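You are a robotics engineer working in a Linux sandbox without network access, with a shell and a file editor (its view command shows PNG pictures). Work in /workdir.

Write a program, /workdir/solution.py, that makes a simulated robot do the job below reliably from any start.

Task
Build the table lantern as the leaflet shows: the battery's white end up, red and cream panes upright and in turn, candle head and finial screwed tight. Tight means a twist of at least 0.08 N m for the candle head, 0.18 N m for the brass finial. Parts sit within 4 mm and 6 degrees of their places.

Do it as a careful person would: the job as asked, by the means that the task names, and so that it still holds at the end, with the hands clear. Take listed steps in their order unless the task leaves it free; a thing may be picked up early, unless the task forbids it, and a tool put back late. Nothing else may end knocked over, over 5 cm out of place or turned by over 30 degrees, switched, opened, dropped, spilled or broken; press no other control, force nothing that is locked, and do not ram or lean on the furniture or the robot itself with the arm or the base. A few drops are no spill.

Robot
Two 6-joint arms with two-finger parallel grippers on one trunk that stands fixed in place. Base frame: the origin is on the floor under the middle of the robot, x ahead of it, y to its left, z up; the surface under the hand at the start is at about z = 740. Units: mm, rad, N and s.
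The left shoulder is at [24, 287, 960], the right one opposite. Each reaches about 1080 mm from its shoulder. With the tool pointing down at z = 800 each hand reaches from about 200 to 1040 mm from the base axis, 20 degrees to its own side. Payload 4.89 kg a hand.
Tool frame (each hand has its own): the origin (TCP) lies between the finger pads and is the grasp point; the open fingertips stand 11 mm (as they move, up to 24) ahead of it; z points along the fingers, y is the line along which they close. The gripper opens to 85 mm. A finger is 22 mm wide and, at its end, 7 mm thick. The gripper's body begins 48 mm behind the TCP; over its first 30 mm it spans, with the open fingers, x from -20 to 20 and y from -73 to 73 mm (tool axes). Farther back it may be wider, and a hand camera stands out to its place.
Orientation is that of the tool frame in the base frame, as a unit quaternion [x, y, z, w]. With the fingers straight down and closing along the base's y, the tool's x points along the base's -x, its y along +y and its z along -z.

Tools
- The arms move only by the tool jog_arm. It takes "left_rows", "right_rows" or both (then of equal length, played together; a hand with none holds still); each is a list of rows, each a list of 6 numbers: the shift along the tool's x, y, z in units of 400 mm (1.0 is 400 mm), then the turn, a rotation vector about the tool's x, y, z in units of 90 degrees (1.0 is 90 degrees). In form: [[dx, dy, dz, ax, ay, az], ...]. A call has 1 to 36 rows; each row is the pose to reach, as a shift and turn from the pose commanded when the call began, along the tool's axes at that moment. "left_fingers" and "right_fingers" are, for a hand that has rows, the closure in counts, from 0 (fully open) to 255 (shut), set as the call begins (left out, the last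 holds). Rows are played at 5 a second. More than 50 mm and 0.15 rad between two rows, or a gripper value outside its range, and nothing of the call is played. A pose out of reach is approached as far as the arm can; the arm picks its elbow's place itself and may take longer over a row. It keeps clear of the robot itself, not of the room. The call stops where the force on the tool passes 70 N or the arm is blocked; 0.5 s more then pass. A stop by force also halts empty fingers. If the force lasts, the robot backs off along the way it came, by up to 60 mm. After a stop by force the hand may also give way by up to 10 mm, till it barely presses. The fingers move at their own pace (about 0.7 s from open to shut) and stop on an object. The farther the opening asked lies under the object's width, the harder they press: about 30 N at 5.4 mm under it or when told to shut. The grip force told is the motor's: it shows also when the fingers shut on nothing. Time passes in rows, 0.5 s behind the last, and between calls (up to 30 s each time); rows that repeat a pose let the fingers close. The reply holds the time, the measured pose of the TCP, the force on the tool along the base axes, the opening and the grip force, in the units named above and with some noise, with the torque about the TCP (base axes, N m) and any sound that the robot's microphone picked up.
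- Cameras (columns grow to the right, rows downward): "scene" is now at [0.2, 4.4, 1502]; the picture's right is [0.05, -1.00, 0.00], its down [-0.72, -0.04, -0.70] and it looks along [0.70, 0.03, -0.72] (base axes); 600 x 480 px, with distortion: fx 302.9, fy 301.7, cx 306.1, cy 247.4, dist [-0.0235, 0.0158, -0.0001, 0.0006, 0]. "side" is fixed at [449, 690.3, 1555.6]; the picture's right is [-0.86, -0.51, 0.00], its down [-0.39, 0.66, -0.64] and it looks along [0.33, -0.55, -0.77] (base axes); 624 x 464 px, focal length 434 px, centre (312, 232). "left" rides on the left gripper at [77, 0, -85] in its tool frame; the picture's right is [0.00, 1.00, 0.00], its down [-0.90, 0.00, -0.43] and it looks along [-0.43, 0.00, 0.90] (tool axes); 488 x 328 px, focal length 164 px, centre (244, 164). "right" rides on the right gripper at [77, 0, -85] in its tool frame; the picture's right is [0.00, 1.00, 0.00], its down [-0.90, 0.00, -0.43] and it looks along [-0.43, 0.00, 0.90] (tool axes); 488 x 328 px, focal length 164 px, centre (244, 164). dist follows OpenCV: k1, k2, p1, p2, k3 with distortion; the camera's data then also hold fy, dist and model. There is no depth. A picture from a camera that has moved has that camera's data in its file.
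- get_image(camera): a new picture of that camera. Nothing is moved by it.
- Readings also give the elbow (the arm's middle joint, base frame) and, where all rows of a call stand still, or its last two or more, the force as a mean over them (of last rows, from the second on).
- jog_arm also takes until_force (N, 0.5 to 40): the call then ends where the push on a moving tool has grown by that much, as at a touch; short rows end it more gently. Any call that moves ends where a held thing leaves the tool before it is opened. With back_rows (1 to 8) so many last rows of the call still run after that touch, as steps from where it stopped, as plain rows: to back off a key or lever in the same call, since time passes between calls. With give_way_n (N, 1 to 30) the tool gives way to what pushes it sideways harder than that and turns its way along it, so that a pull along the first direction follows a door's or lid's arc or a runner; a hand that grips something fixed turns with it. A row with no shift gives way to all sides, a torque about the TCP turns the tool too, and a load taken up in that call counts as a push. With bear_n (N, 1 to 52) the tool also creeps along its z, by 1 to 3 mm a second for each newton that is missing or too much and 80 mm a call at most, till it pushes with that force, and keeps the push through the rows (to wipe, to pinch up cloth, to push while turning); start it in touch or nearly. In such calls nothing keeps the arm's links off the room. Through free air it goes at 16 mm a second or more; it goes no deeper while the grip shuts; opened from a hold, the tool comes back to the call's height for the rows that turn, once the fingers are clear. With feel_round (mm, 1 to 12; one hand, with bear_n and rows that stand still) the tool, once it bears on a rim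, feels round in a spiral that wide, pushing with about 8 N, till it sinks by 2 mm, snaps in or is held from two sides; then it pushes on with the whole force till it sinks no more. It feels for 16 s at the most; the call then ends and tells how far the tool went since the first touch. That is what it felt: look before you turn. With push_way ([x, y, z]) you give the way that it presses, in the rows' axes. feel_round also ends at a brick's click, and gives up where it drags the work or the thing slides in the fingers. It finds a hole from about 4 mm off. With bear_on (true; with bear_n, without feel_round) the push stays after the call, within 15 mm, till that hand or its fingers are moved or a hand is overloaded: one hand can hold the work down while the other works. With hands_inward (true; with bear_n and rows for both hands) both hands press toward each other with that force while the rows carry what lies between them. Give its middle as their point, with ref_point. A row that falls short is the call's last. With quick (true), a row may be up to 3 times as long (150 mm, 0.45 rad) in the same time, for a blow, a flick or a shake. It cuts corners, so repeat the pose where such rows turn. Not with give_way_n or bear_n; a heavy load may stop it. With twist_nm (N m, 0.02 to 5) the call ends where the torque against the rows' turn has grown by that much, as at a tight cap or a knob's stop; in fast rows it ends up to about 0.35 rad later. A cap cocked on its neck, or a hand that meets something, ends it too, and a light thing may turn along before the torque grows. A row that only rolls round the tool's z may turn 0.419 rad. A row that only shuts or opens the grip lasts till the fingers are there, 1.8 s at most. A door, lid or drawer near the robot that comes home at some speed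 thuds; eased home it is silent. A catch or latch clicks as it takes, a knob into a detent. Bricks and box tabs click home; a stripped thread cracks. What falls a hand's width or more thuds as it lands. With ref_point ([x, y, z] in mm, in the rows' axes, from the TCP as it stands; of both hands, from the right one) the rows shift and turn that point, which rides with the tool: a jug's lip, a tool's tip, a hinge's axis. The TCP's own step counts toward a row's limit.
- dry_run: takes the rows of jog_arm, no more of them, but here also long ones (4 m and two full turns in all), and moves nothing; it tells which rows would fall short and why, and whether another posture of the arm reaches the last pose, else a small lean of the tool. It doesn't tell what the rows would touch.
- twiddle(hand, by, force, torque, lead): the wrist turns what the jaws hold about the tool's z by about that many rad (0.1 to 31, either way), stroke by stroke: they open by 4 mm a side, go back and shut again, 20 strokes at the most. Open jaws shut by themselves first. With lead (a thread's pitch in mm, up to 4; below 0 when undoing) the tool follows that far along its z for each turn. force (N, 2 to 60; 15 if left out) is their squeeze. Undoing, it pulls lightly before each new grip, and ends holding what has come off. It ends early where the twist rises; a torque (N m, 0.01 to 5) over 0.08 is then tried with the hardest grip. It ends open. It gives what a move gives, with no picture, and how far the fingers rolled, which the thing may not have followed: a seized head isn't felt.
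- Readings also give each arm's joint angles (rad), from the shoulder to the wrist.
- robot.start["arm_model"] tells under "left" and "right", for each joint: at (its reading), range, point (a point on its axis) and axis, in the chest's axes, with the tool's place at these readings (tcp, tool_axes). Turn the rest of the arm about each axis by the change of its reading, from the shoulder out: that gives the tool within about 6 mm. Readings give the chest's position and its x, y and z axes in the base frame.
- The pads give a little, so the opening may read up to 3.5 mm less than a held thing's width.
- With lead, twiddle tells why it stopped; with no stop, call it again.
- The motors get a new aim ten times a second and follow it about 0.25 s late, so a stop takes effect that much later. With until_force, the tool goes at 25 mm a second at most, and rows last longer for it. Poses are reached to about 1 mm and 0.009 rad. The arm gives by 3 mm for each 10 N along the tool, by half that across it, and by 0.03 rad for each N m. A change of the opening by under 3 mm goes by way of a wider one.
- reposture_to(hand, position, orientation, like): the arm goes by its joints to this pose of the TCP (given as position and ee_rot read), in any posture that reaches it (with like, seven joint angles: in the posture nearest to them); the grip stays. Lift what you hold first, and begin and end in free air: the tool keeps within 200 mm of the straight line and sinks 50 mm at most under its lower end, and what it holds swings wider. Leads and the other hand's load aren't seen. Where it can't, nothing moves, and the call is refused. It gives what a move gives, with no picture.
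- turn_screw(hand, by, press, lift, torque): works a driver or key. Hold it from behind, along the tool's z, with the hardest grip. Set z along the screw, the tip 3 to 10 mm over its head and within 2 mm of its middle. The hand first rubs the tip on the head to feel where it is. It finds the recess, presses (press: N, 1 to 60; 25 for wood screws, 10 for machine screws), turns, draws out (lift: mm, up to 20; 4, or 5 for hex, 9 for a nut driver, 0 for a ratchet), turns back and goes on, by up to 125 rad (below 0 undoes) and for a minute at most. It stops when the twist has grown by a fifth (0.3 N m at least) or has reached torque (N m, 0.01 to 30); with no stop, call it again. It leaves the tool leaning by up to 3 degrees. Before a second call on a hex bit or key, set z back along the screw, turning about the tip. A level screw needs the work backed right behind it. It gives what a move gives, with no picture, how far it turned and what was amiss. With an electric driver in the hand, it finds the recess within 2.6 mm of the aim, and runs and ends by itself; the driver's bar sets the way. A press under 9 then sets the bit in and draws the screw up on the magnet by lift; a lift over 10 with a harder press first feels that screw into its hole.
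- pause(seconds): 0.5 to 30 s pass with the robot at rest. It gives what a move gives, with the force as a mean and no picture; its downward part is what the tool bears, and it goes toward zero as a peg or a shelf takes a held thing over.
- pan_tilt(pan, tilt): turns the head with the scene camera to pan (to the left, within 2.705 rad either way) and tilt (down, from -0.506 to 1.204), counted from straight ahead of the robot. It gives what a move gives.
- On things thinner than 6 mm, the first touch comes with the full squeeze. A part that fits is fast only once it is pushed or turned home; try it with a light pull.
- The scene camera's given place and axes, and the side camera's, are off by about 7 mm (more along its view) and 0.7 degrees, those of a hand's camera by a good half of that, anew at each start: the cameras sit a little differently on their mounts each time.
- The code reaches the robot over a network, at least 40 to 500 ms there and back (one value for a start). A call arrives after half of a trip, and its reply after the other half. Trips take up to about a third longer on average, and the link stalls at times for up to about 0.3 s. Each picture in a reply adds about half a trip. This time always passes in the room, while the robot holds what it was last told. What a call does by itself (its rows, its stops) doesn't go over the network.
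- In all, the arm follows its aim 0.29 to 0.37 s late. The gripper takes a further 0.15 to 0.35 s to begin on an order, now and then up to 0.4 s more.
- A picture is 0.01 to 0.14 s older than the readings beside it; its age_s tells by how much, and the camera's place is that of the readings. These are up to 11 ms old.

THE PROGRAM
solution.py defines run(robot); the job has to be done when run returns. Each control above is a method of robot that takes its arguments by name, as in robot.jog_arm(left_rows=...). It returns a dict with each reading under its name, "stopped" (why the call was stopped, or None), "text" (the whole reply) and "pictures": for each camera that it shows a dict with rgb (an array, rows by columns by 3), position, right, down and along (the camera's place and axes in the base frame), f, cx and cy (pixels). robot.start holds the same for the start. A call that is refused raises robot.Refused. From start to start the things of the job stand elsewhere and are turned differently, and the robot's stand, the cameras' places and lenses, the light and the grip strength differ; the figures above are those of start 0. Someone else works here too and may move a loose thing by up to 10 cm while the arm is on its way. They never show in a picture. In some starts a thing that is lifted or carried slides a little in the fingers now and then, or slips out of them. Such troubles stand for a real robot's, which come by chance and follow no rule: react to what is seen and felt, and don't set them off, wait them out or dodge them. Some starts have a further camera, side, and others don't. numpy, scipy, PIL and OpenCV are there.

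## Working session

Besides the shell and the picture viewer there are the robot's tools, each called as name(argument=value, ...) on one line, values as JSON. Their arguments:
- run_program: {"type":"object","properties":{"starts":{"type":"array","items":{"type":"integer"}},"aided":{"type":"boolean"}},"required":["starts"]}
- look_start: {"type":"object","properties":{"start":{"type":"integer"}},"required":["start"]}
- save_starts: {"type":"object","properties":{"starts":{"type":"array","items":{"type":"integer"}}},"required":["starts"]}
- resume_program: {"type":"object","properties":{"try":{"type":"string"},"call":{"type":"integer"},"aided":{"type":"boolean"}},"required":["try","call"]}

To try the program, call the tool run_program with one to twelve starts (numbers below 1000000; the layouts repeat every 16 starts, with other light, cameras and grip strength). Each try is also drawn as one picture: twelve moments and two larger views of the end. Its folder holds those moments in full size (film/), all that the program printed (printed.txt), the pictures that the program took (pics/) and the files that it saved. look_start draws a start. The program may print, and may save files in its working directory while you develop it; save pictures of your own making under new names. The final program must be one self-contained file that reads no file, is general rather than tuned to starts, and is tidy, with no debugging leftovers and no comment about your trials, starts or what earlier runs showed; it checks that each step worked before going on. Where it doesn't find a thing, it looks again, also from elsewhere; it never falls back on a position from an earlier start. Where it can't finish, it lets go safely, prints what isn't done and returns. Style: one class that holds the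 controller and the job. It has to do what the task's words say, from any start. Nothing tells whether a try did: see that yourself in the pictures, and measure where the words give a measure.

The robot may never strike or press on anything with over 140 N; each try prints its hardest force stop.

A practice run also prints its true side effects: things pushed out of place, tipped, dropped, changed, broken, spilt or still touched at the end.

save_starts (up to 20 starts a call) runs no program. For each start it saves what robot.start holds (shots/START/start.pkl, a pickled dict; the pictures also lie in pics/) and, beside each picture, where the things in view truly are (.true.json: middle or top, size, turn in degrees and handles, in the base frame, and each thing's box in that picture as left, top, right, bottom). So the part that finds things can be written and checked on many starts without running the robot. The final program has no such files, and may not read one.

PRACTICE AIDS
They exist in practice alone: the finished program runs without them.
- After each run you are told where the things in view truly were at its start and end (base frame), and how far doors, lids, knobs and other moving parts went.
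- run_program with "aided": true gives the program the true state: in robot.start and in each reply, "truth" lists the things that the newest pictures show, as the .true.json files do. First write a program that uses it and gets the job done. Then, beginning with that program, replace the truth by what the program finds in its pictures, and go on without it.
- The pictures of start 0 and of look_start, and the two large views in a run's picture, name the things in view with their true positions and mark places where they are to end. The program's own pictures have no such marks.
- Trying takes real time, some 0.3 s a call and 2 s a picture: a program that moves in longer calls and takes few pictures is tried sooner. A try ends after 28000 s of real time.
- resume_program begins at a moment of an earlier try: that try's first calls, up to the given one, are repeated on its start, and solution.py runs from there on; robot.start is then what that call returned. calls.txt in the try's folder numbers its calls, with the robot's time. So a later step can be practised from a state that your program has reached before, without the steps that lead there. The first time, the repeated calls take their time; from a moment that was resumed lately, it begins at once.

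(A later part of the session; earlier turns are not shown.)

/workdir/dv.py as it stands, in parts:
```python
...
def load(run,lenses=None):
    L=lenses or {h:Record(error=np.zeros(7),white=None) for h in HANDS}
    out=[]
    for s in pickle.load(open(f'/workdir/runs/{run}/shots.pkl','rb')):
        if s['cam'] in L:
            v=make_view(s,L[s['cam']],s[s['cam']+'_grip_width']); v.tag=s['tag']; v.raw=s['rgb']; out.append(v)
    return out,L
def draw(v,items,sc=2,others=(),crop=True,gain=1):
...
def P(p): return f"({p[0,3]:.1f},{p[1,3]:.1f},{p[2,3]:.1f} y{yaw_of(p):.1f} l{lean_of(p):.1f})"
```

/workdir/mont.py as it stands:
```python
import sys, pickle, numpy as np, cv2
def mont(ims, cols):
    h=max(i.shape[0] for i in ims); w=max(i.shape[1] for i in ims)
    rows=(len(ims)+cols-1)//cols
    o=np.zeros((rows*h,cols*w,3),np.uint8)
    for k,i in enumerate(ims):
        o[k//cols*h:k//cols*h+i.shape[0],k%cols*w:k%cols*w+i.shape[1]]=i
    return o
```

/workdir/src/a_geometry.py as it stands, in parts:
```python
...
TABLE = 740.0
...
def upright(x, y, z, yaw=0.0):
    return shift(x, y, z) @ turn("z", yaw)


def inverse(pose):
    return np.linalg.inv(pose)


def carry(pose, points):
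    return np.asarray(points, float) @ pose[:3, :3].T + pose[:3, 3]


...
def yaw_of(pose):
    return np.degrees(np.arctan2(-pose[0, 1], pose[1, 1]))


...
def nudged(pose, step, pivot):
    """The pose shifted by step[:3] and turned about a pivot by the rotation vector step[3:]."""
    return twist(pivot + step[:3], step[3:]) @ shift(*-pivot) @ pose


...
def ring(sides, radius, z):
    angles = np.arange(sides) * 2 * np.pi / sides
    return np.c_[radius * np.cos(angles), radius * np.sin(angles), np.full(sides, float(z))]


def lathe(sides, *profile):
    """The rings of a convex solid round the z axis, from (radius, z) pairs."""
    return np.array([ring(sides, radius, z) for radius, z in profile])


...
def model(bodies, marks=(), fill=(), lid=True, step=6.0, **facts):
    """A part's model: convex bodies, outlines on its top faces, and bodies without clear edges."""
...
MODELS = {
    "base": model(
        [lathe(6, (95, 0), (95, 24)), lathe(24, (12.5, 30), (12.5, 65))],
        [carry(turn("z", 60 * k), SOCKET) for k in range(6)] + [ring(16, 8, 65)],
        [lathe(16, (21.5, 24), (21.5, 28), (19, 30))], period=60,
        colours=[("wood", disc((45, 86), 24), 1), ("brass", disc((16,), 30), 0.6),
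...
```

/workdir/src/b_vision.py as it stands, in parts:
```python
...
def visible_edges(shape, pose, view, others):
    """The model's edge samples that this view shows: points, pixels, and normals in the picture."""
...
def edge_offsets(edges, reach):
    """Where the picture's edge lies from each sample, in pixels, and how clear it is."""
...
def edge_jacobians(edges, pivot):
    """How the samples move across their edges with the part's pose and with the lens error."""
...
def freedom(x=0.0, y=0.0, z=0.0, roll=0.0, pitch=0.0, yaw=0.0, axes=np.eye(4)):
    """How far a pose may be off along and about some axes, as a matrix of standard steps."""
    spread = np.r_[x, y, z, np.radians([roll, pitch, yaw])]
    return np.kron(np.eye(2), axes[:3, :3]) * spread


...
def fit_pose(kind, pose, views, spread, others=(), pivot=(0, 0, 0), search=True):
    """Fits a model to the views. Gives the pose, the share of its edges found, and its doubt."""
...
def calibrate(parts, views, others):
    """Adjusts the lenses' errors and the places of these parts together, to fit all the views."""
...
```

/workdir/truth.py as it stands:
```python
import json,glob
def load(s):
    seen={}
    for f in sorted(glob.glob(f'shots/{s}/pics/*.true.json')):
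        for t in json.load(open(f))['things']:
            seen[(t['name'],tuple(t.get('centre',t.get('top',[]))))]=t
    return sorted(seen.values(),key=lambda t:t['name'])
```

```bash
cd /workdir && cat > t2.py <<'E'
from dv import *
for r in ('003_start0','004_start0','005_start0','006_start0'):
    V,L=load(r)
    print(r,[(v.tag,'L' if v.lens is L['left'] else 'R',tuple(v.tool[:3,3].round().astype(int).tolist()),int(yaw_of(v.tool))) for v in V])
for t in truth.load(0): print(t['name'],t['centre'],t['yaw'],t['tilt'])
E
python3 t2.py; cat runs/005_start0/solution.py | tail -70
```

```text
003_start0 [('first', 'L', (560, 155, 1088), 0), ('base', 'L', (826, 188, 836), 0), ('base_top', 'L', (846, 188, 935), 0), ('posts', 'L', (845, 421, 924), 0), ('posts_top', 'L', (856, 422, 928), 0), ('crown', 'L', (653, 407, 850), 0), ('small', 'L', (642, 229, 810), 0), ('small_side', 'L', (593, 233, 817), 0), ('leaflet', 'L', (927, 188, 972), 0), ('block', 'L', (762, 530, 817), 0), ('panes', 'R', (870, -48, 912), 0), ('panes_side', 'R', (847, -71, 904), 70), ('roof', 'R', (623, -210, 849), 0), ('roof_side', 'R', (559, -210, 835), 0)]
004_start0 [('closed', 'L', (696, 187, 995), 0), ('cal0', 'L', (813, 186, 864), 0), ('cal1', 'L', (774, 186, 905), 0), ('cal2', 'L', (824, 168, 905), 90), ('cal3', 'L', (849, 185, 905), 168), ('cal4', 'L', (822, 138, 951), 88), ('cal5', 'L', (771, 192, 951), -1), ('cal6', 'L', (824, 213, 905), -91), ('cal7', 'L', (843, 206, 905), -142), ('cal8', 'L', (802, 231, 904), -62), ('cal9', 'L', (832, 189, 825), -1), ('tube', 'L', (825, 188, 802), -1), ('lifted', 'L', (824, 188, 816), -1)]
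005_start0 [('cal0', 'R', (717, 99, 921), 29), ('cal1', 'R', (782, 99, 920), 119), ('cal2', 'R', (673, 76, 920), 30), ('cal3', 'R', (741, 155, 921), -49), ('cal4', 'R', (718, 102, 952), 29), ('roof0', 'R', (661, -248, 835), 0), ('roof1', 'R', (655, -245, 834), 89), ('roof2', 'R', (656, -253, 836), -89), ('roof3', 'R', (611, -249, 816), 0), ('roof4', 'R', (688, -251, 804), 0), ('none', 'R', (600, -90, 1113), 89), ('candle_above', 'L', (620, 272, 829), 89), ('candle_at', 'L', (618, 269, 773), 90), ('candle_held', 'L', (618, 270, 811), 90), ('candle_side', 'R', (598, 46, 1104), 89), ('candle_far', 'R', (599, -17, 1106), 89), ('candle_under', 'R', (601, 29, 1092), 90), ('none', 'R', (601, -90, 1114), 90), ('finial_above', 'L', (635, 207, 815), 89), ('finial_at', 'L', (634, 204, 761), 90), ('finial_held', 'L', (634, 205, 795), 90), ('finial_side', 'R', (600, 42, 1114), 90), ('finial_far', 'R', (602, -18, 1117), 90), ('finial_under', 'R', (598, 53, 1094), 90), ('none', 'R', (598, -85, 1109), 89), ('chimney_above', 'L', (615, 110, 876), 90), ('chimney_at', 'L', (614, 111, 825), 89), ('chimney_held', 'L', (614, 112, 865), 89), ('chimney_side', 'R', (601, 30, 1080), 89), ('chimney_far', 'R', (601, -14, 1080), 89), ('chimney_under', 'R', (600, -14, 1073), 90), ('none', 'R', (601, -90, 1112), 90), ('crown_above', 'L', (651, 408, 843), -3), ('crown_at', 'L', (652, 409, 790), -3), ('crown_held', 'L', (651, 409, 831), -3), ('crown_side', 'R', (601, -30, 1099), 90), ('crown_far', 'R', (602, -88, 1098), 90), ('crown_under', 'R', (602, -13, 1076), 90), ('none', 'R', (602, -88, 1112), 90), ('post_above', 'L', (829, 423, 928), 89), ('post_at', 'L', (828, 423, 875), 89), ('post_held', 'L', (828, 422, 913), 89), ('post_side', 'R', (602, 32, 1063), 90), ('post_far', 'R', (601, -14, 1063), 90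), ('post_under', 'R', (600, -79, 1049), 90), ('none', 'R', (600, -90, 1112), 89)]
006_start0 [('y85', 'R', (650, -21, 1103), 89), ('y60', 'R', (650, -21, 1103), 89), ('own60', 'L', (650, 201, 1051), 89), ('y35', 'R', (650, -21, 1103), 89), ('own35', 'L', (650, 201, 1051), 89), ('y18', 'R', (650, -21, 1103), 89), ('own18', 'L', (650, 201, 1051), 89), ('y0', 'R', (650, -21, 1103), 89), ('own0', 'L', (650, 201, 1051), 89), ('x0', 'R', (650, -21, 1103), 89), ('x150', 'R', (650, -21, 1103), 89), ('hi', 'L', (599, 499, 1151), 0), ('hi2', 'L', (698, 251, 1099), 0), ('hi3', 'L', (701, 452, 1001), 0)]
blue battery [986.0, 448.0, 764.0] -65.0 0
cream lantern pane [853.0, -69.0, 808.0] -2.0 2
cream lantern pane [852.0, -104.0, 808.0] -2.0 2
cream lantern pane [851.0, -139.0, 808.0] -2.0 2
frosted chimney [614.0, 111.0, 790.0] 4.0 0
lantern base [824.0, 188.0, 772.0] 15.0 0
lantern crown [652.0, 408.0, 779.0] -94.0 0
lantern post [831.0, 492.0, 817.0] 179.0 0
lantern post [829.0, 422.0, 817.0] 179.0 0
lantern post [827.0, 352.0, 817.0] 179.0 0
lantern post [885.0, 491.0, 817.0] 179.0 0
lantern post [883.0, 421.0, 817.0] 179.0 0
lantern post [881.0, 351.0, 817.0] 179.0 0
red lantern pane [857.0, 36.0, 808.0] -2.0 2
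red lantern pane [856.0, 1.0, 808.0] -2.0 2
red lantern pane [855.0, -34.0, 808.0] -2.0 2
        if r['stopped'] or kw or np.linalg.norm(p - s.cmd[h][0]) > 5 or np.linalg.norm(Rot.from_matrix(R @ s.cmd[h][1].T).as_rotvec()) > .015:
            s.cmd[h] = (p, R)
        return r
    def move(s, h, p=None, R=None, **kw):
        p0, R0 = s.cmd[h]
        p = p0 if p is None else np.array(p, float)
        R = R0 if R is None else R
        return s.raw(h, p - p0, Rot.from_matrix(R @ R0.T).as_rotvec(), **kw)
    def fine(s, h, p, R, tol=.4, n=5, **kw):
        p = np.array(p, float)
        s.move(h, p, R, **kw)
        for i in range(n):
            q, Q = s.pose(h); d = p - q; w = Rot.from_matrix(R @ Q.T).as_rotvec()
            if np.linalg.norm(d[:2]) < tol and abs(d[2]) < 1 and np.linalg.norm(w) < .004: break
            s.raw(h, d, w)
        s.cmd[h] = (p, R)
        return i
    def grip(s, h, width):
        return s.raw(h, np.zeros(3), np.zeros(3), fingers=int(np.clip((85.5 - width) / 85.5 * 255, 0, 255)), hold=1)
    def err(s, h, tag=''):
        p, R = s.pose(h); pc, Rc = s.cmd[h]
        print(tag, 't', s.last['time_s'], 'p', p, 'err', (p - pc).round(1), (Rot.from_matrix(R @ Rc.T).as_rotvec()*1000).round(0), 'F', s.last[h+'_wrist_force'], s.last[h+'_moment'], 'w', s.last[h+'_grip_width'], s.last[h+'_gripper_force'], s.extra())
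    def extra(s):
        return ' | '.join(l for l in s.last['text'].split('\n') if not l.startswith(('left_','right_','time_s','chest','head pan','left joints','right joints','truth')))[:400]
def Rx(a):
    return Rot.from_rotvec([np.radians(a), 0, 0]).as_matrix()
def run(robot):
    x = Y(robot)
    L='left'; Rr='right'
    x.move(L,[600,450,1050],down(0))
    for k,(yaw,pitch,d) in enumerate([(30,-15,230),(120,0,260),(30,-30,260),(-50,0,260),(30,0,300)]):
        p,R=x.camlook(Rr,[824,188,765],d,yaw,pitch)
        p[2]=max(p[2],920); p[0]-=60; p[1]-=60
        x.move(Rr,p,R,hold=1); x.err(Rr,'v%d'%k)
        x.shot(Rr,'cal%d'%k)
    for k,(yaw,pitch,d) in enumerate([(0,0,170),(90,0,170),(-90,0,170),(0,-45,170),(0,25,150)]):
        p,R=x.camlook(Rr,[656,-249,765],d,yaw,pitch)
        x.move(Rr,[p[0],p[1],900],R)
        x.move(Rr,p,R,hold=1)
        x.shot(Rr,'roof%d'%k)
    x.move(Rr,[600,-200,1000],down(0))
    def view(t,d,tag,pitch=-64.5):
        p,R=x.camlook(Rr,t,d,90,pitch)
        x.move(Rr,p,R,hold=1); x.shot(Rr,tag)
    C=np.array([600,100,1080.])
    view(C+[0,-100,0],200,'none')
    for name,(px,py,pz),yaw,w,cz in [('candle',(618.3,269.3,772),90,50,-10),('finial',(633.9,204.2,760),90,50,0),('chimney',(614,111,825),90,75,-35),('crown',(652,408,790),-4,45,-15),('post',(829,422,875),90,36,-50)]:
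        R=down(yaw)
        x.move(L,[px,py,1000],R); x.grip(L,w)
        x.move(L,[px,py,pz+55],R); x.shot(L,name+'_above')
        x.fine(L,[px,py,pz],R,step=20); x.shot(L,name+'_at')
        x.grip(L,0); x.err(L,name+' grip')
        x.move(L,[px,py,pz+40],step=10); x.call('pause',seconds=2); x.err(L,name+' lift'); x.shot(L,name+'_held')
        x.move(L,[px,py,1080])
        x.move(L,C,down(0) if name!='post' else down(0))
        view(C+[0,0,cz],{'crown':240,'post':180,'chimney':180}.get(name,165),name+'_side')
        view(C+[0,-60,cz],{'crown':240}.get(name,165),name+'_far')
        x.move(L,C,Rx(-70)@down(0))
        if name=='post':
            view(C+Rx(-70)@[0,0,-125],165,name+'_under',-84.5)
        else:
            view(C+Rx(-70)@[0,0,2*cz],{'crown':190}.get(name,150),name+'_under',-84.5)
        x.move(L,C,down(0))
        view(C+[0,-100,0],200,'none')
        x.move(L,[px,py,1080],R)
        x.fine(L,[px,py,pz+25],R)
        x.move(L,[px,py,pz-3],step=5,until_force=6); x.err(L,name+' down')
        x.grip(L,w)
        x.move(L,[px,py,1000])
        x.save()
```

```bash
cd /workdir && cat > t3.py <<'E'
from dv import *
V4,L=load('004_start0'); V5,_=load('005_start0',L); V3,_=load('003_start0',L)
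base=Record(kind='base',pose=upright(826,186,TABLE,13))
cv=[v for v in V4+V5 if v.tag.startswith('cal')]
t0=time.time()
f=fit_pose('base',base.pose,cv[:3],freedom(8,8,0,0,0,4)); print(P(f.pose),f.support,f.seen,time.time()-t0); base.pose=f.pose
calibrate([base],cv,[]); print(P(base.pose),[l.error*[1,1,1,1e3,1e3,1e3,100] for l in L.values()],time.time()-t0)
pickle.dump({h:L[h].error for h in L},open('lens0.pkl','wb'))
T={v.tag:v for v in V3+V5}
ims=[]
for kind,guess,tags,sp in [('candle head',upright(622,265,TABLE),['candle_above'],freedom(6,6)),('candle head',upright(622,265,TABLE),['small'],freedom(6,6)),('finial',upright(630,200,TABLE),['finial_above'],freedom(6,6)),('finial',upright(630,200,TABLE),['small'],freedom(6,6)),
  ('chimney',upright(620,105,TABLE),['chimney_above'],freedom(8,8)),('crown',upright(645,400,TABLE,-90),['crown_above'],freedom(8,8,0,0,0,5)),('crown',upright(645,400,TABLE,-90),['crown'],freedom(8,8,0,0,0,5)),
  ('roof',upright(650,-240,TABLE,-11),['roof0'],freedom(8,8,0,0,0,5)),('roof',upright(650,-240,TABLE,-11),['roof1'],freedom(8,8,0,0,0,5)),('post rack',upright(850,428,TABLE,2),['posts'],freedom(8,8,0,0,0,4)),('pane rack',upright(850,-45,TABLE,0),['panes'],freedom(8,8,0,0,0,4)),
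  ('post',upright(830,421,746,179),['post_above'],freedom(2,2,0,1,1,3)),('pane',upright(855,-34,746,-2),['panes','panes_side'],freedom(2,2,0,2,1,2))]:
    t0=time.time(); vs=[T[t] for t in tags]
    f=fit_pose(kind,guess,vs,sp); print(kind,tags,P(f.pose),round(f.support,2),round(f.seen),np.sqrt(np.diag(f.doubt))[:3],round(time.time()-t0,2))
    im=draw(vs[0],[(kind,f.pose)],3); ims.append(cv2.resize(im,None,fx=min(1,330/max(im.shape)),fy=min(1,330/max(im.shape)),interpolation=cv2.INTER_AREA))
cv2.imwrite('v/a.png',mont(ims,5))
E
python3 t3.py
```

```text
(823.1,187.5,740.0 y15.0 l0.0) 0.7212185664981978 515.2298520351045 0.39147281646728516
(824.3,188.5,740.0 y15.2 l0.0) [array([ 1.21,  2.95,  0.65,  5.96, -2.52, -3.18, -0.97]), array([ 4.18,  1.42,  2.69,  3.15,  0.98, -1.22, -2.12])] 1.106560468673706
candle head ['candle_above'] (619.3,269.0,740.0 y-0.0 l0.0) 0.83 37 [0.18 0.24 0.  ] 0.04
candle head ['small'] (619.5,268.7,740.0 y-0.0 l0.0) 0.73 38 [0.21 0.18 0.  ] 0.04
finial ['finial_above'] (635.0,202.3,740.0 y-0.0 l0.0) 0.91 66 [0.15 0.16 0.  ] 0.06
finial ['small'] (634.7,203.0,740.0 y-0.0 l0.0) 0.81 67 [0.15 0.15 0.  ] 0.06
chimney ['chimney_above'] (614.6,110.9,740.0 y-0.0 l0.0) 0.61 48 [0.2  0.27 0.  ] 0.04
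crown ['crown_above'] (652.3,408.4,740.0 y-94.7 l0.0) 0.51 98 [0.13 0.15 0.  ] 0.07
crown ['crown'] (652.2,408.5,740.0 y-94.4 l0.0) 0.48 114 [0.12 0.14 0.  ] 0.07
roof ['roof0'] (657.3,-245.3,740.0 y-16.4 l0.0) 0.63 128 [0.12 0.13 0.  ] 0.07
roof ['roof1'] (656.3,-243.5,740.0 y-12.3 l0.0) 0.65 131 [0.12 0.12 0.  ] 0.08
post rack ['posts'] (859.7,422.8,740.0 y-1.3 l0.0) 0.69 58 [0.21 0.52 0.  ] 0.04
pane rack ['panes'] (855.1,-40.4,740.0 y-1.5 l0.0) 0.66 59 [0.22 0.53 0.  ] 0.04
post ['post_above'] (830.0,422.3,746.0 y178.7 l0.4) 0.73 46 [0.48 0.85 0.  ] 0.05
pane ['panes', 'panes_side'] (855.7,-36.7,746.0 y-1.2 l2.6) 0.72 120 [0.38 0.31 0.  ] 0.1
```

View /workdir/v/a.png

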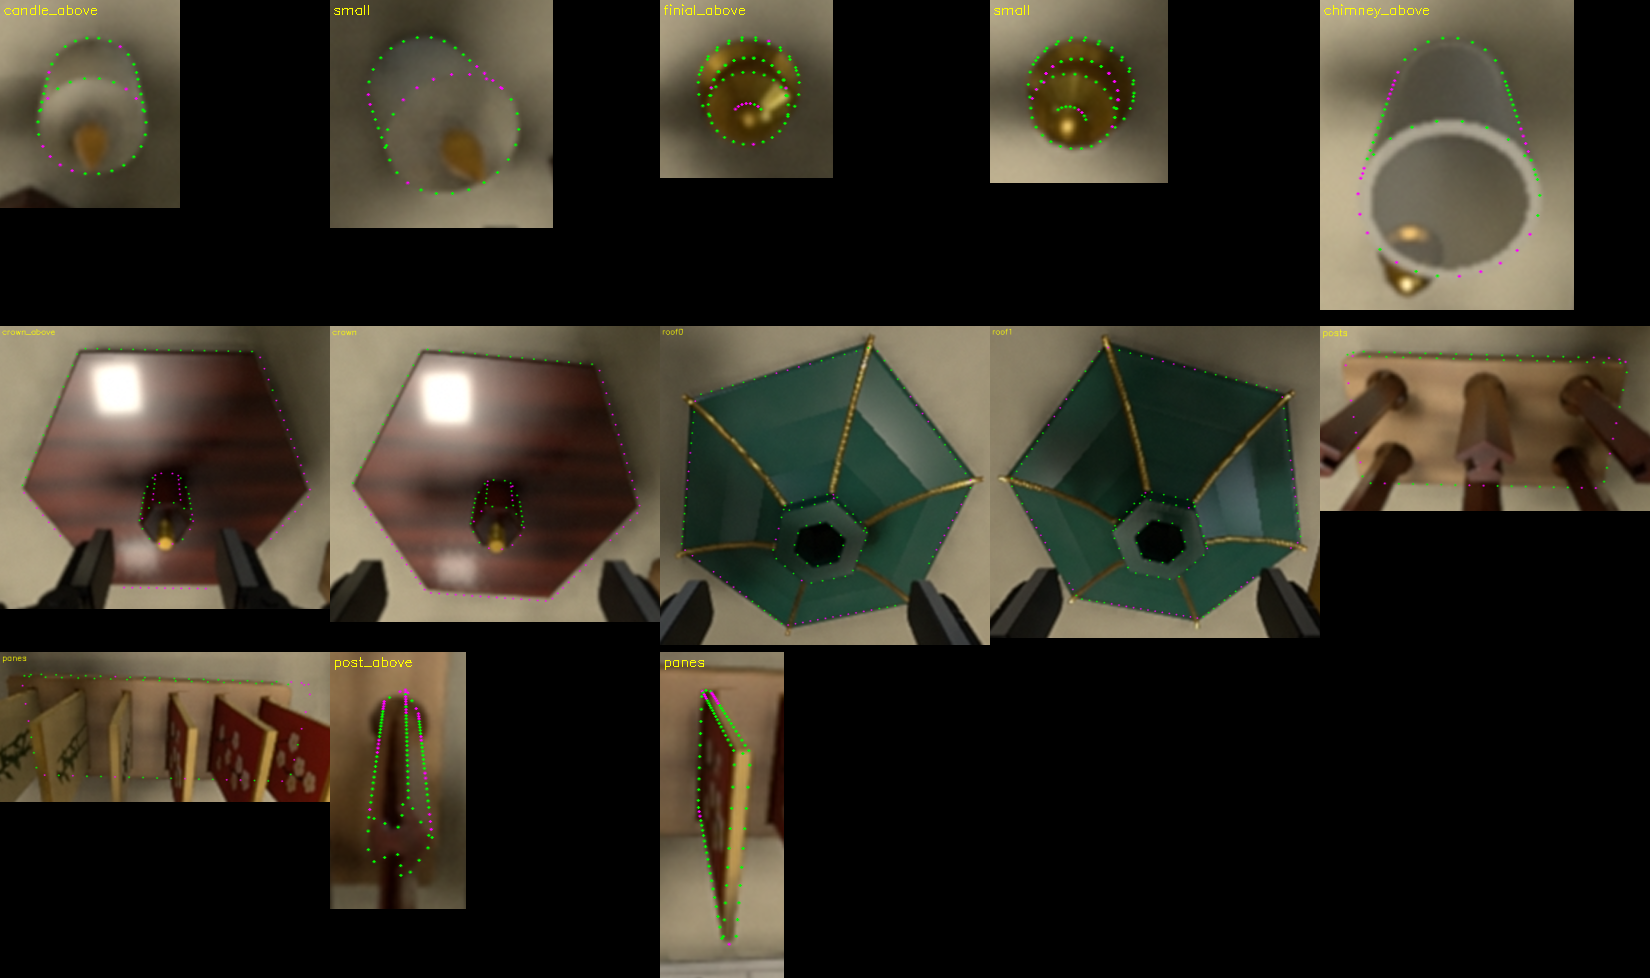

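```bash
cd /workdir && cat > t4.py <<'E'
from dv import *
from scipy.optimize import least_squares
V4,L=load('004_start0'); V5,_=load('005_start0',L); V3,_=load('003_start0',L)
E=pickle.load(open('lens0.pkl','rb'))
for h in L: L[h].error=E[h]
T={v.tag:v for v in V3+V5}
def shapefit(build,p0,sig,pose,views,lens=False):
    p=np.array(p0,float); n=len(p)
    for it,reach in enumerate((4,3,2.5,2,1.5,1.5,1.5)):
        sh=build(p); N=np.diag(np.r_[1/np.array(sig,float)**2,.01,.01,10]); g=np.r_[(np.array(p0)-p)/np.array(sig,float)**2,0,0,0]
        res=[]
        for v in views:
            e=visible_edges(sh,pose,v,[])
            if not len(e.points): continue
            off,s=edge_offsets(e,reach); J=edge_jacobians(e,pose[:3,3])[0]
            loc=carry(inverse(pose),e.points); idx=np.argmin(np.linalg.norm(loc[:,None]-sh.points[None],axis=2),axis=1)
            cols=[]
            for k in range(n):
                q=p.copy(); q[k]+=.002; s2=build(q)
                if len(s2.points)!=len(sh.points): q[k]-=.004; s2=build(q); d=(sh.points-s2.points)[idx]/.002
                else: d=(s2.points-sh.points)[idx]/.002
                cols.append((J[:,:3]*(d@pose[:3,:3].T)).sum(1))
            A=np.c_[np.array(cols).T,J[:,(0,1,5)]]; w=e.weight*s/(1+(off/(.3*reach))**2)/.36
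            N+=A.T@(A*w[:,None]); g+=A.T@(off*w); res.append(np.sqrt((w*off**2).sum()/w.sum()))
        st=np.linalg.solve(N,g); p+=st[:n]; pose=nudged(pose,np.array([st[n],st[n+1],0,0,0,st[n+2]]),pose[:3,3])
    print(p,np.sqrt(np.diag(np.linalg.inv(N)))[:n],P(pose),np.array(res))
    return build(p),pose
ims=[]
sh,pose=shapefit(lambda p:model([lathe(6,(p[0],0),(p[0],p[1])),lathe(6,(p[2],p[1]),(p[2],p[3]))],fill=[lathe(8,(3.5,61),(3.5,78))]),[92,20,14,61],[3,2,2,2],upright(652.2,408.4,TABLE,-94.5),[T[t] for t in('crown','crown_above','crown_at','first','small','small_side','posts')])
MODELS['c']=sh
ims+=[draw(T[t],[('c',pose)],2) for t in('crown_above','crown_at','small')]
sh,pose=shapefit(lambda p:model([lathe(6,(p[0],p[1]),(p[0],p[1]+2)),lathe(6,(p[2],p[3]),(p[2],p[4]))],[ring(6,p[5],p[4])],[lathe(6,(96,3),(60,13)),lathe(6,(60,13),(27,30))]),[102,0,27,32,44,14.8],[3,3,2,3,3,2],upright(656.5,-247,TABLE,-15),[T[t] for t in('roof0','roof1','roof2','roof3','roof4','roof','roof_side')])
MODELS['r']=sh
ims+=[draw(T[t],[('r',pose)],2) for t in('roof0','roof1','roof2','roof3','roof_side')]
cv2.imwrite('v/a.png',mont([cv2.resize(im,None,fx=min(1,450/max(im.shape)),fy=min(1,450/max(im.shape)),interpolation=cv2.INTER_AREA) for im in ims],4))
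import json
for s in range(16): print([t['centre'][2] for t in truth.load(s) if t['name'].endswith('base')],end='')
st=pickle.load(open('shots/3/start.pkl','rb')); print(st['arm_model']['left'], st['chest position'])
E
python3 t4.py
```

```text
[92.01 18.08 13.48 60.73] [0.06 0.09 0.07 0.15] (651.7,408.0,740.0 y-94.2 l0.0) [0.29 0.3  0.34 0.36 0.46 0.42 0.52]Traceback (most recent call last):
  File "/workdir/t4.py", line 32, in <module>
    sh,pose=shapefit(lambda p:model([lathe(6,(p[0],p[1]),(p[0],p[1]+2)),lathe(6,(p[2],p[3]),(p[2],p[4]))],[ring(6,p[5],p[4])],[lathe(6,(96,3),(60,13)),lathe(6,(60,13),(27,30))]),[102,0,27,32,44,14.8],[3,3,2,3,3,2],upright(656.5,-247,TABLE,-15),[T[t] for t in('roof0','roof1','roof2','roof3','roof4','roof','roof_side')])
            ~~~~~~~~^^^^^^^^^^^^^^^^^^^^^^^^^^^^^^^^^^^^^^^^^^^^^^^^^^^^^^^^^^^^^^^^^^^^^^^^^^^^^^^^^^^^^^^^^^^^^^^^^^^^^^^^^^^^^^^^^^^^^^^^^^^^^^^^^^^^^^^^^^^^^^^^^^^^^^^^^^^^^^^^^^^^^^^^^^^^^^^^^^^^^^^^^^^^^^^^^^^^^^^^^^^^^^^^^^^^^^^^^^^^^^^^^^^^^^^^^^^^^^^^^^^^^^^^^^^^^^^^^^^^^^^^^^^^^^^^^^^^^^^^^^^^^^^^^^^^^^^^^^^^
  File "/workdir/t4.py", line 20, in shapefit
    if len(s2.points)!=len(sh.points): q[k]-=.004; s2=build(q); d=(sh.points-s2.points)[idx]/.002
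                                                                   ~~~~~~~~~^~~~~~~~~~
ValueError: operands could not be broadcast together with shapes (276,3) (270,3) 
```

View /workdir/v/a.png

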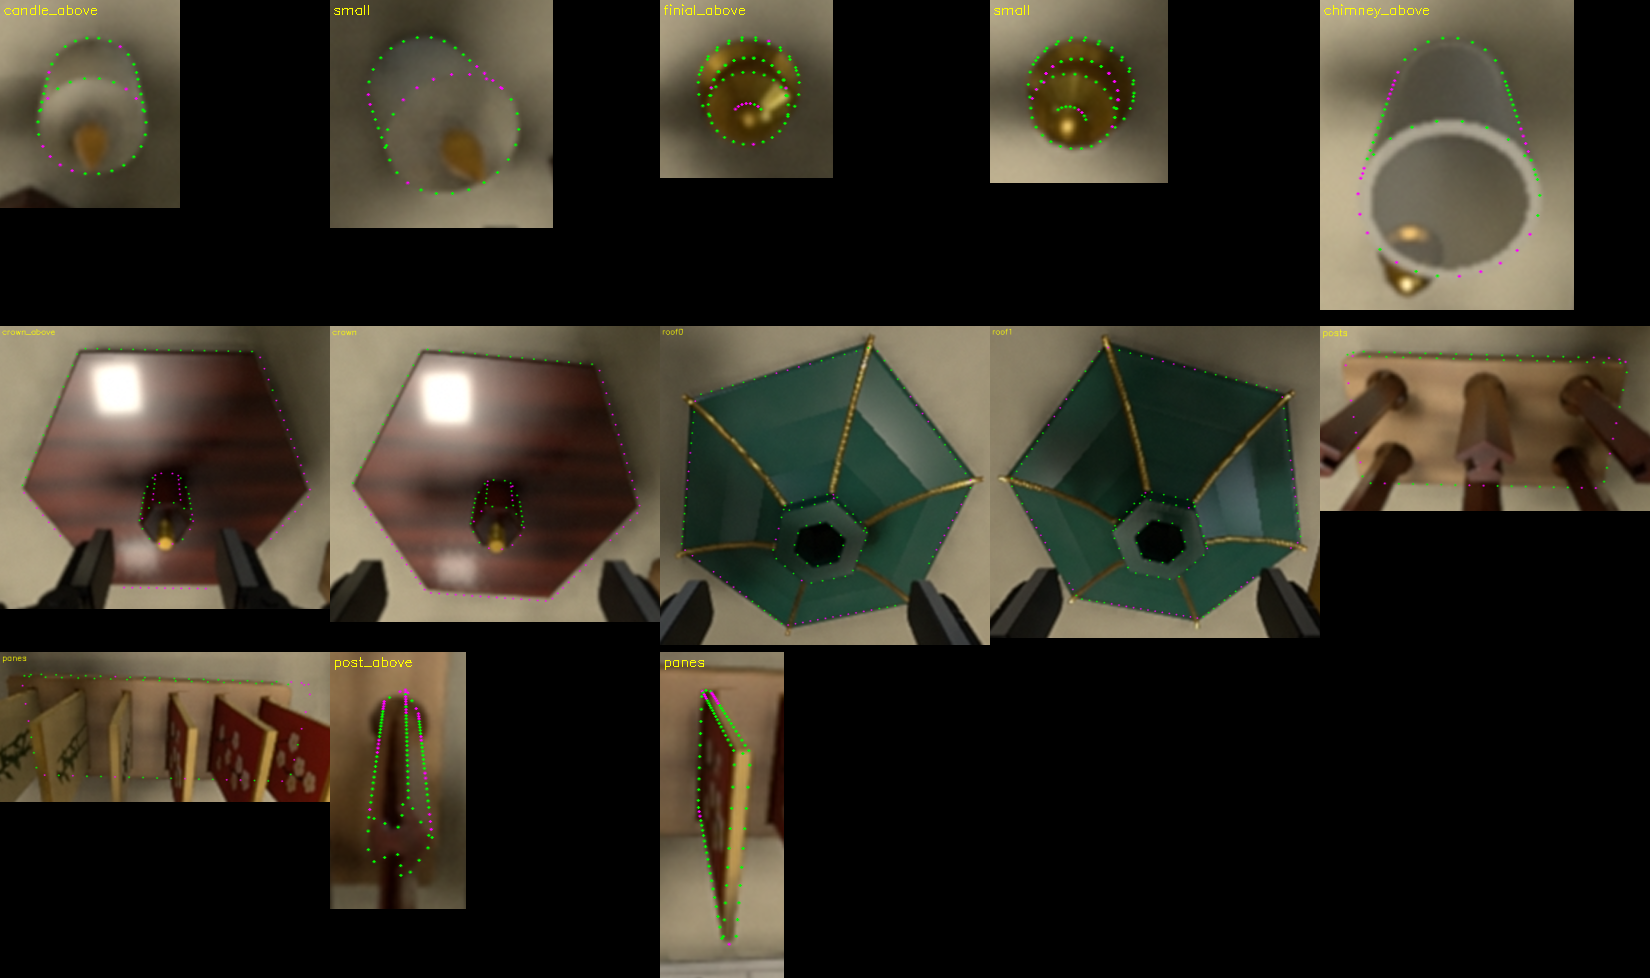

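```bash
cd /workdir && sed -i 's/\[102,0,27,32,44,14.8\]/[101.3,0,27.1,32.1,44.3,14.8]/' t4.py && python3 t4.py
```

```text
[92.01 18.08 13.48 60.73] [0.06 0.09 0.07 0.15] (651.7,408.0,740.0 y-94.2 l0.0) [0.29 0.3  0.34 0.36 0.46 0.42 0.52]
[102.2    4.06  26.41  33.28  45.95  14.61] [0.05 0.09 0.07 0.18 0.1  0.1 ] (656.3,-244.7,740.0 y-14.4 l0.0) [0.3  0.34 0.26 0.42 0.26 0.22 0.43]
[772.0][772.0][772.0][772.0][772.0][772.0][772.0][772.0][772.0][772.0][772.0][772.0][772.0][772.0][772.0][772.0]{'at': [0.29426, 0.14853, 0.0, 1.62525, 1.77413, 1.57062, 0.29426], 'range': [[-2.96706, 2.96706], [-1.65806, 1.95477], [0.0, 0.0], [0.03491, 2.86234], [-1.15192, 4.76475], [-2.96706, 2.96706], [-3.05433, 3.05433]], 'point': [[60.0, 420.0, 0.0], [20.0, 287.9, 0.0], [20.0, 287.9, 0.0], [118.2, 395.1, 420.3], [485.6, 283.7, 341.3], [448.8, 162.2, 341.3], [544.5, 133.1, 241.3]], 'axis': [[0.0, 0.0, -1.0], [0.2901, 0.957, 0.0], [0.0, 0.0, 0.0], [0.2901, 0.957, 0.0], [-0.2901, -0.957, 0.0], [0.957, -0.2901, 0.0004], [-0.0003, 0.0003, 1.0]], 'slides': [False, False, False, False, False, False, False], 'tcp': [544.5, 133.1, 99.3], 'tool_axes': [[-1.0, 0.0, -0.0003], [0.0, 1.0, -0.0003], [0.0003, -0.0003, -1.0]]} [0.0, 0.2, 960.0]
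```

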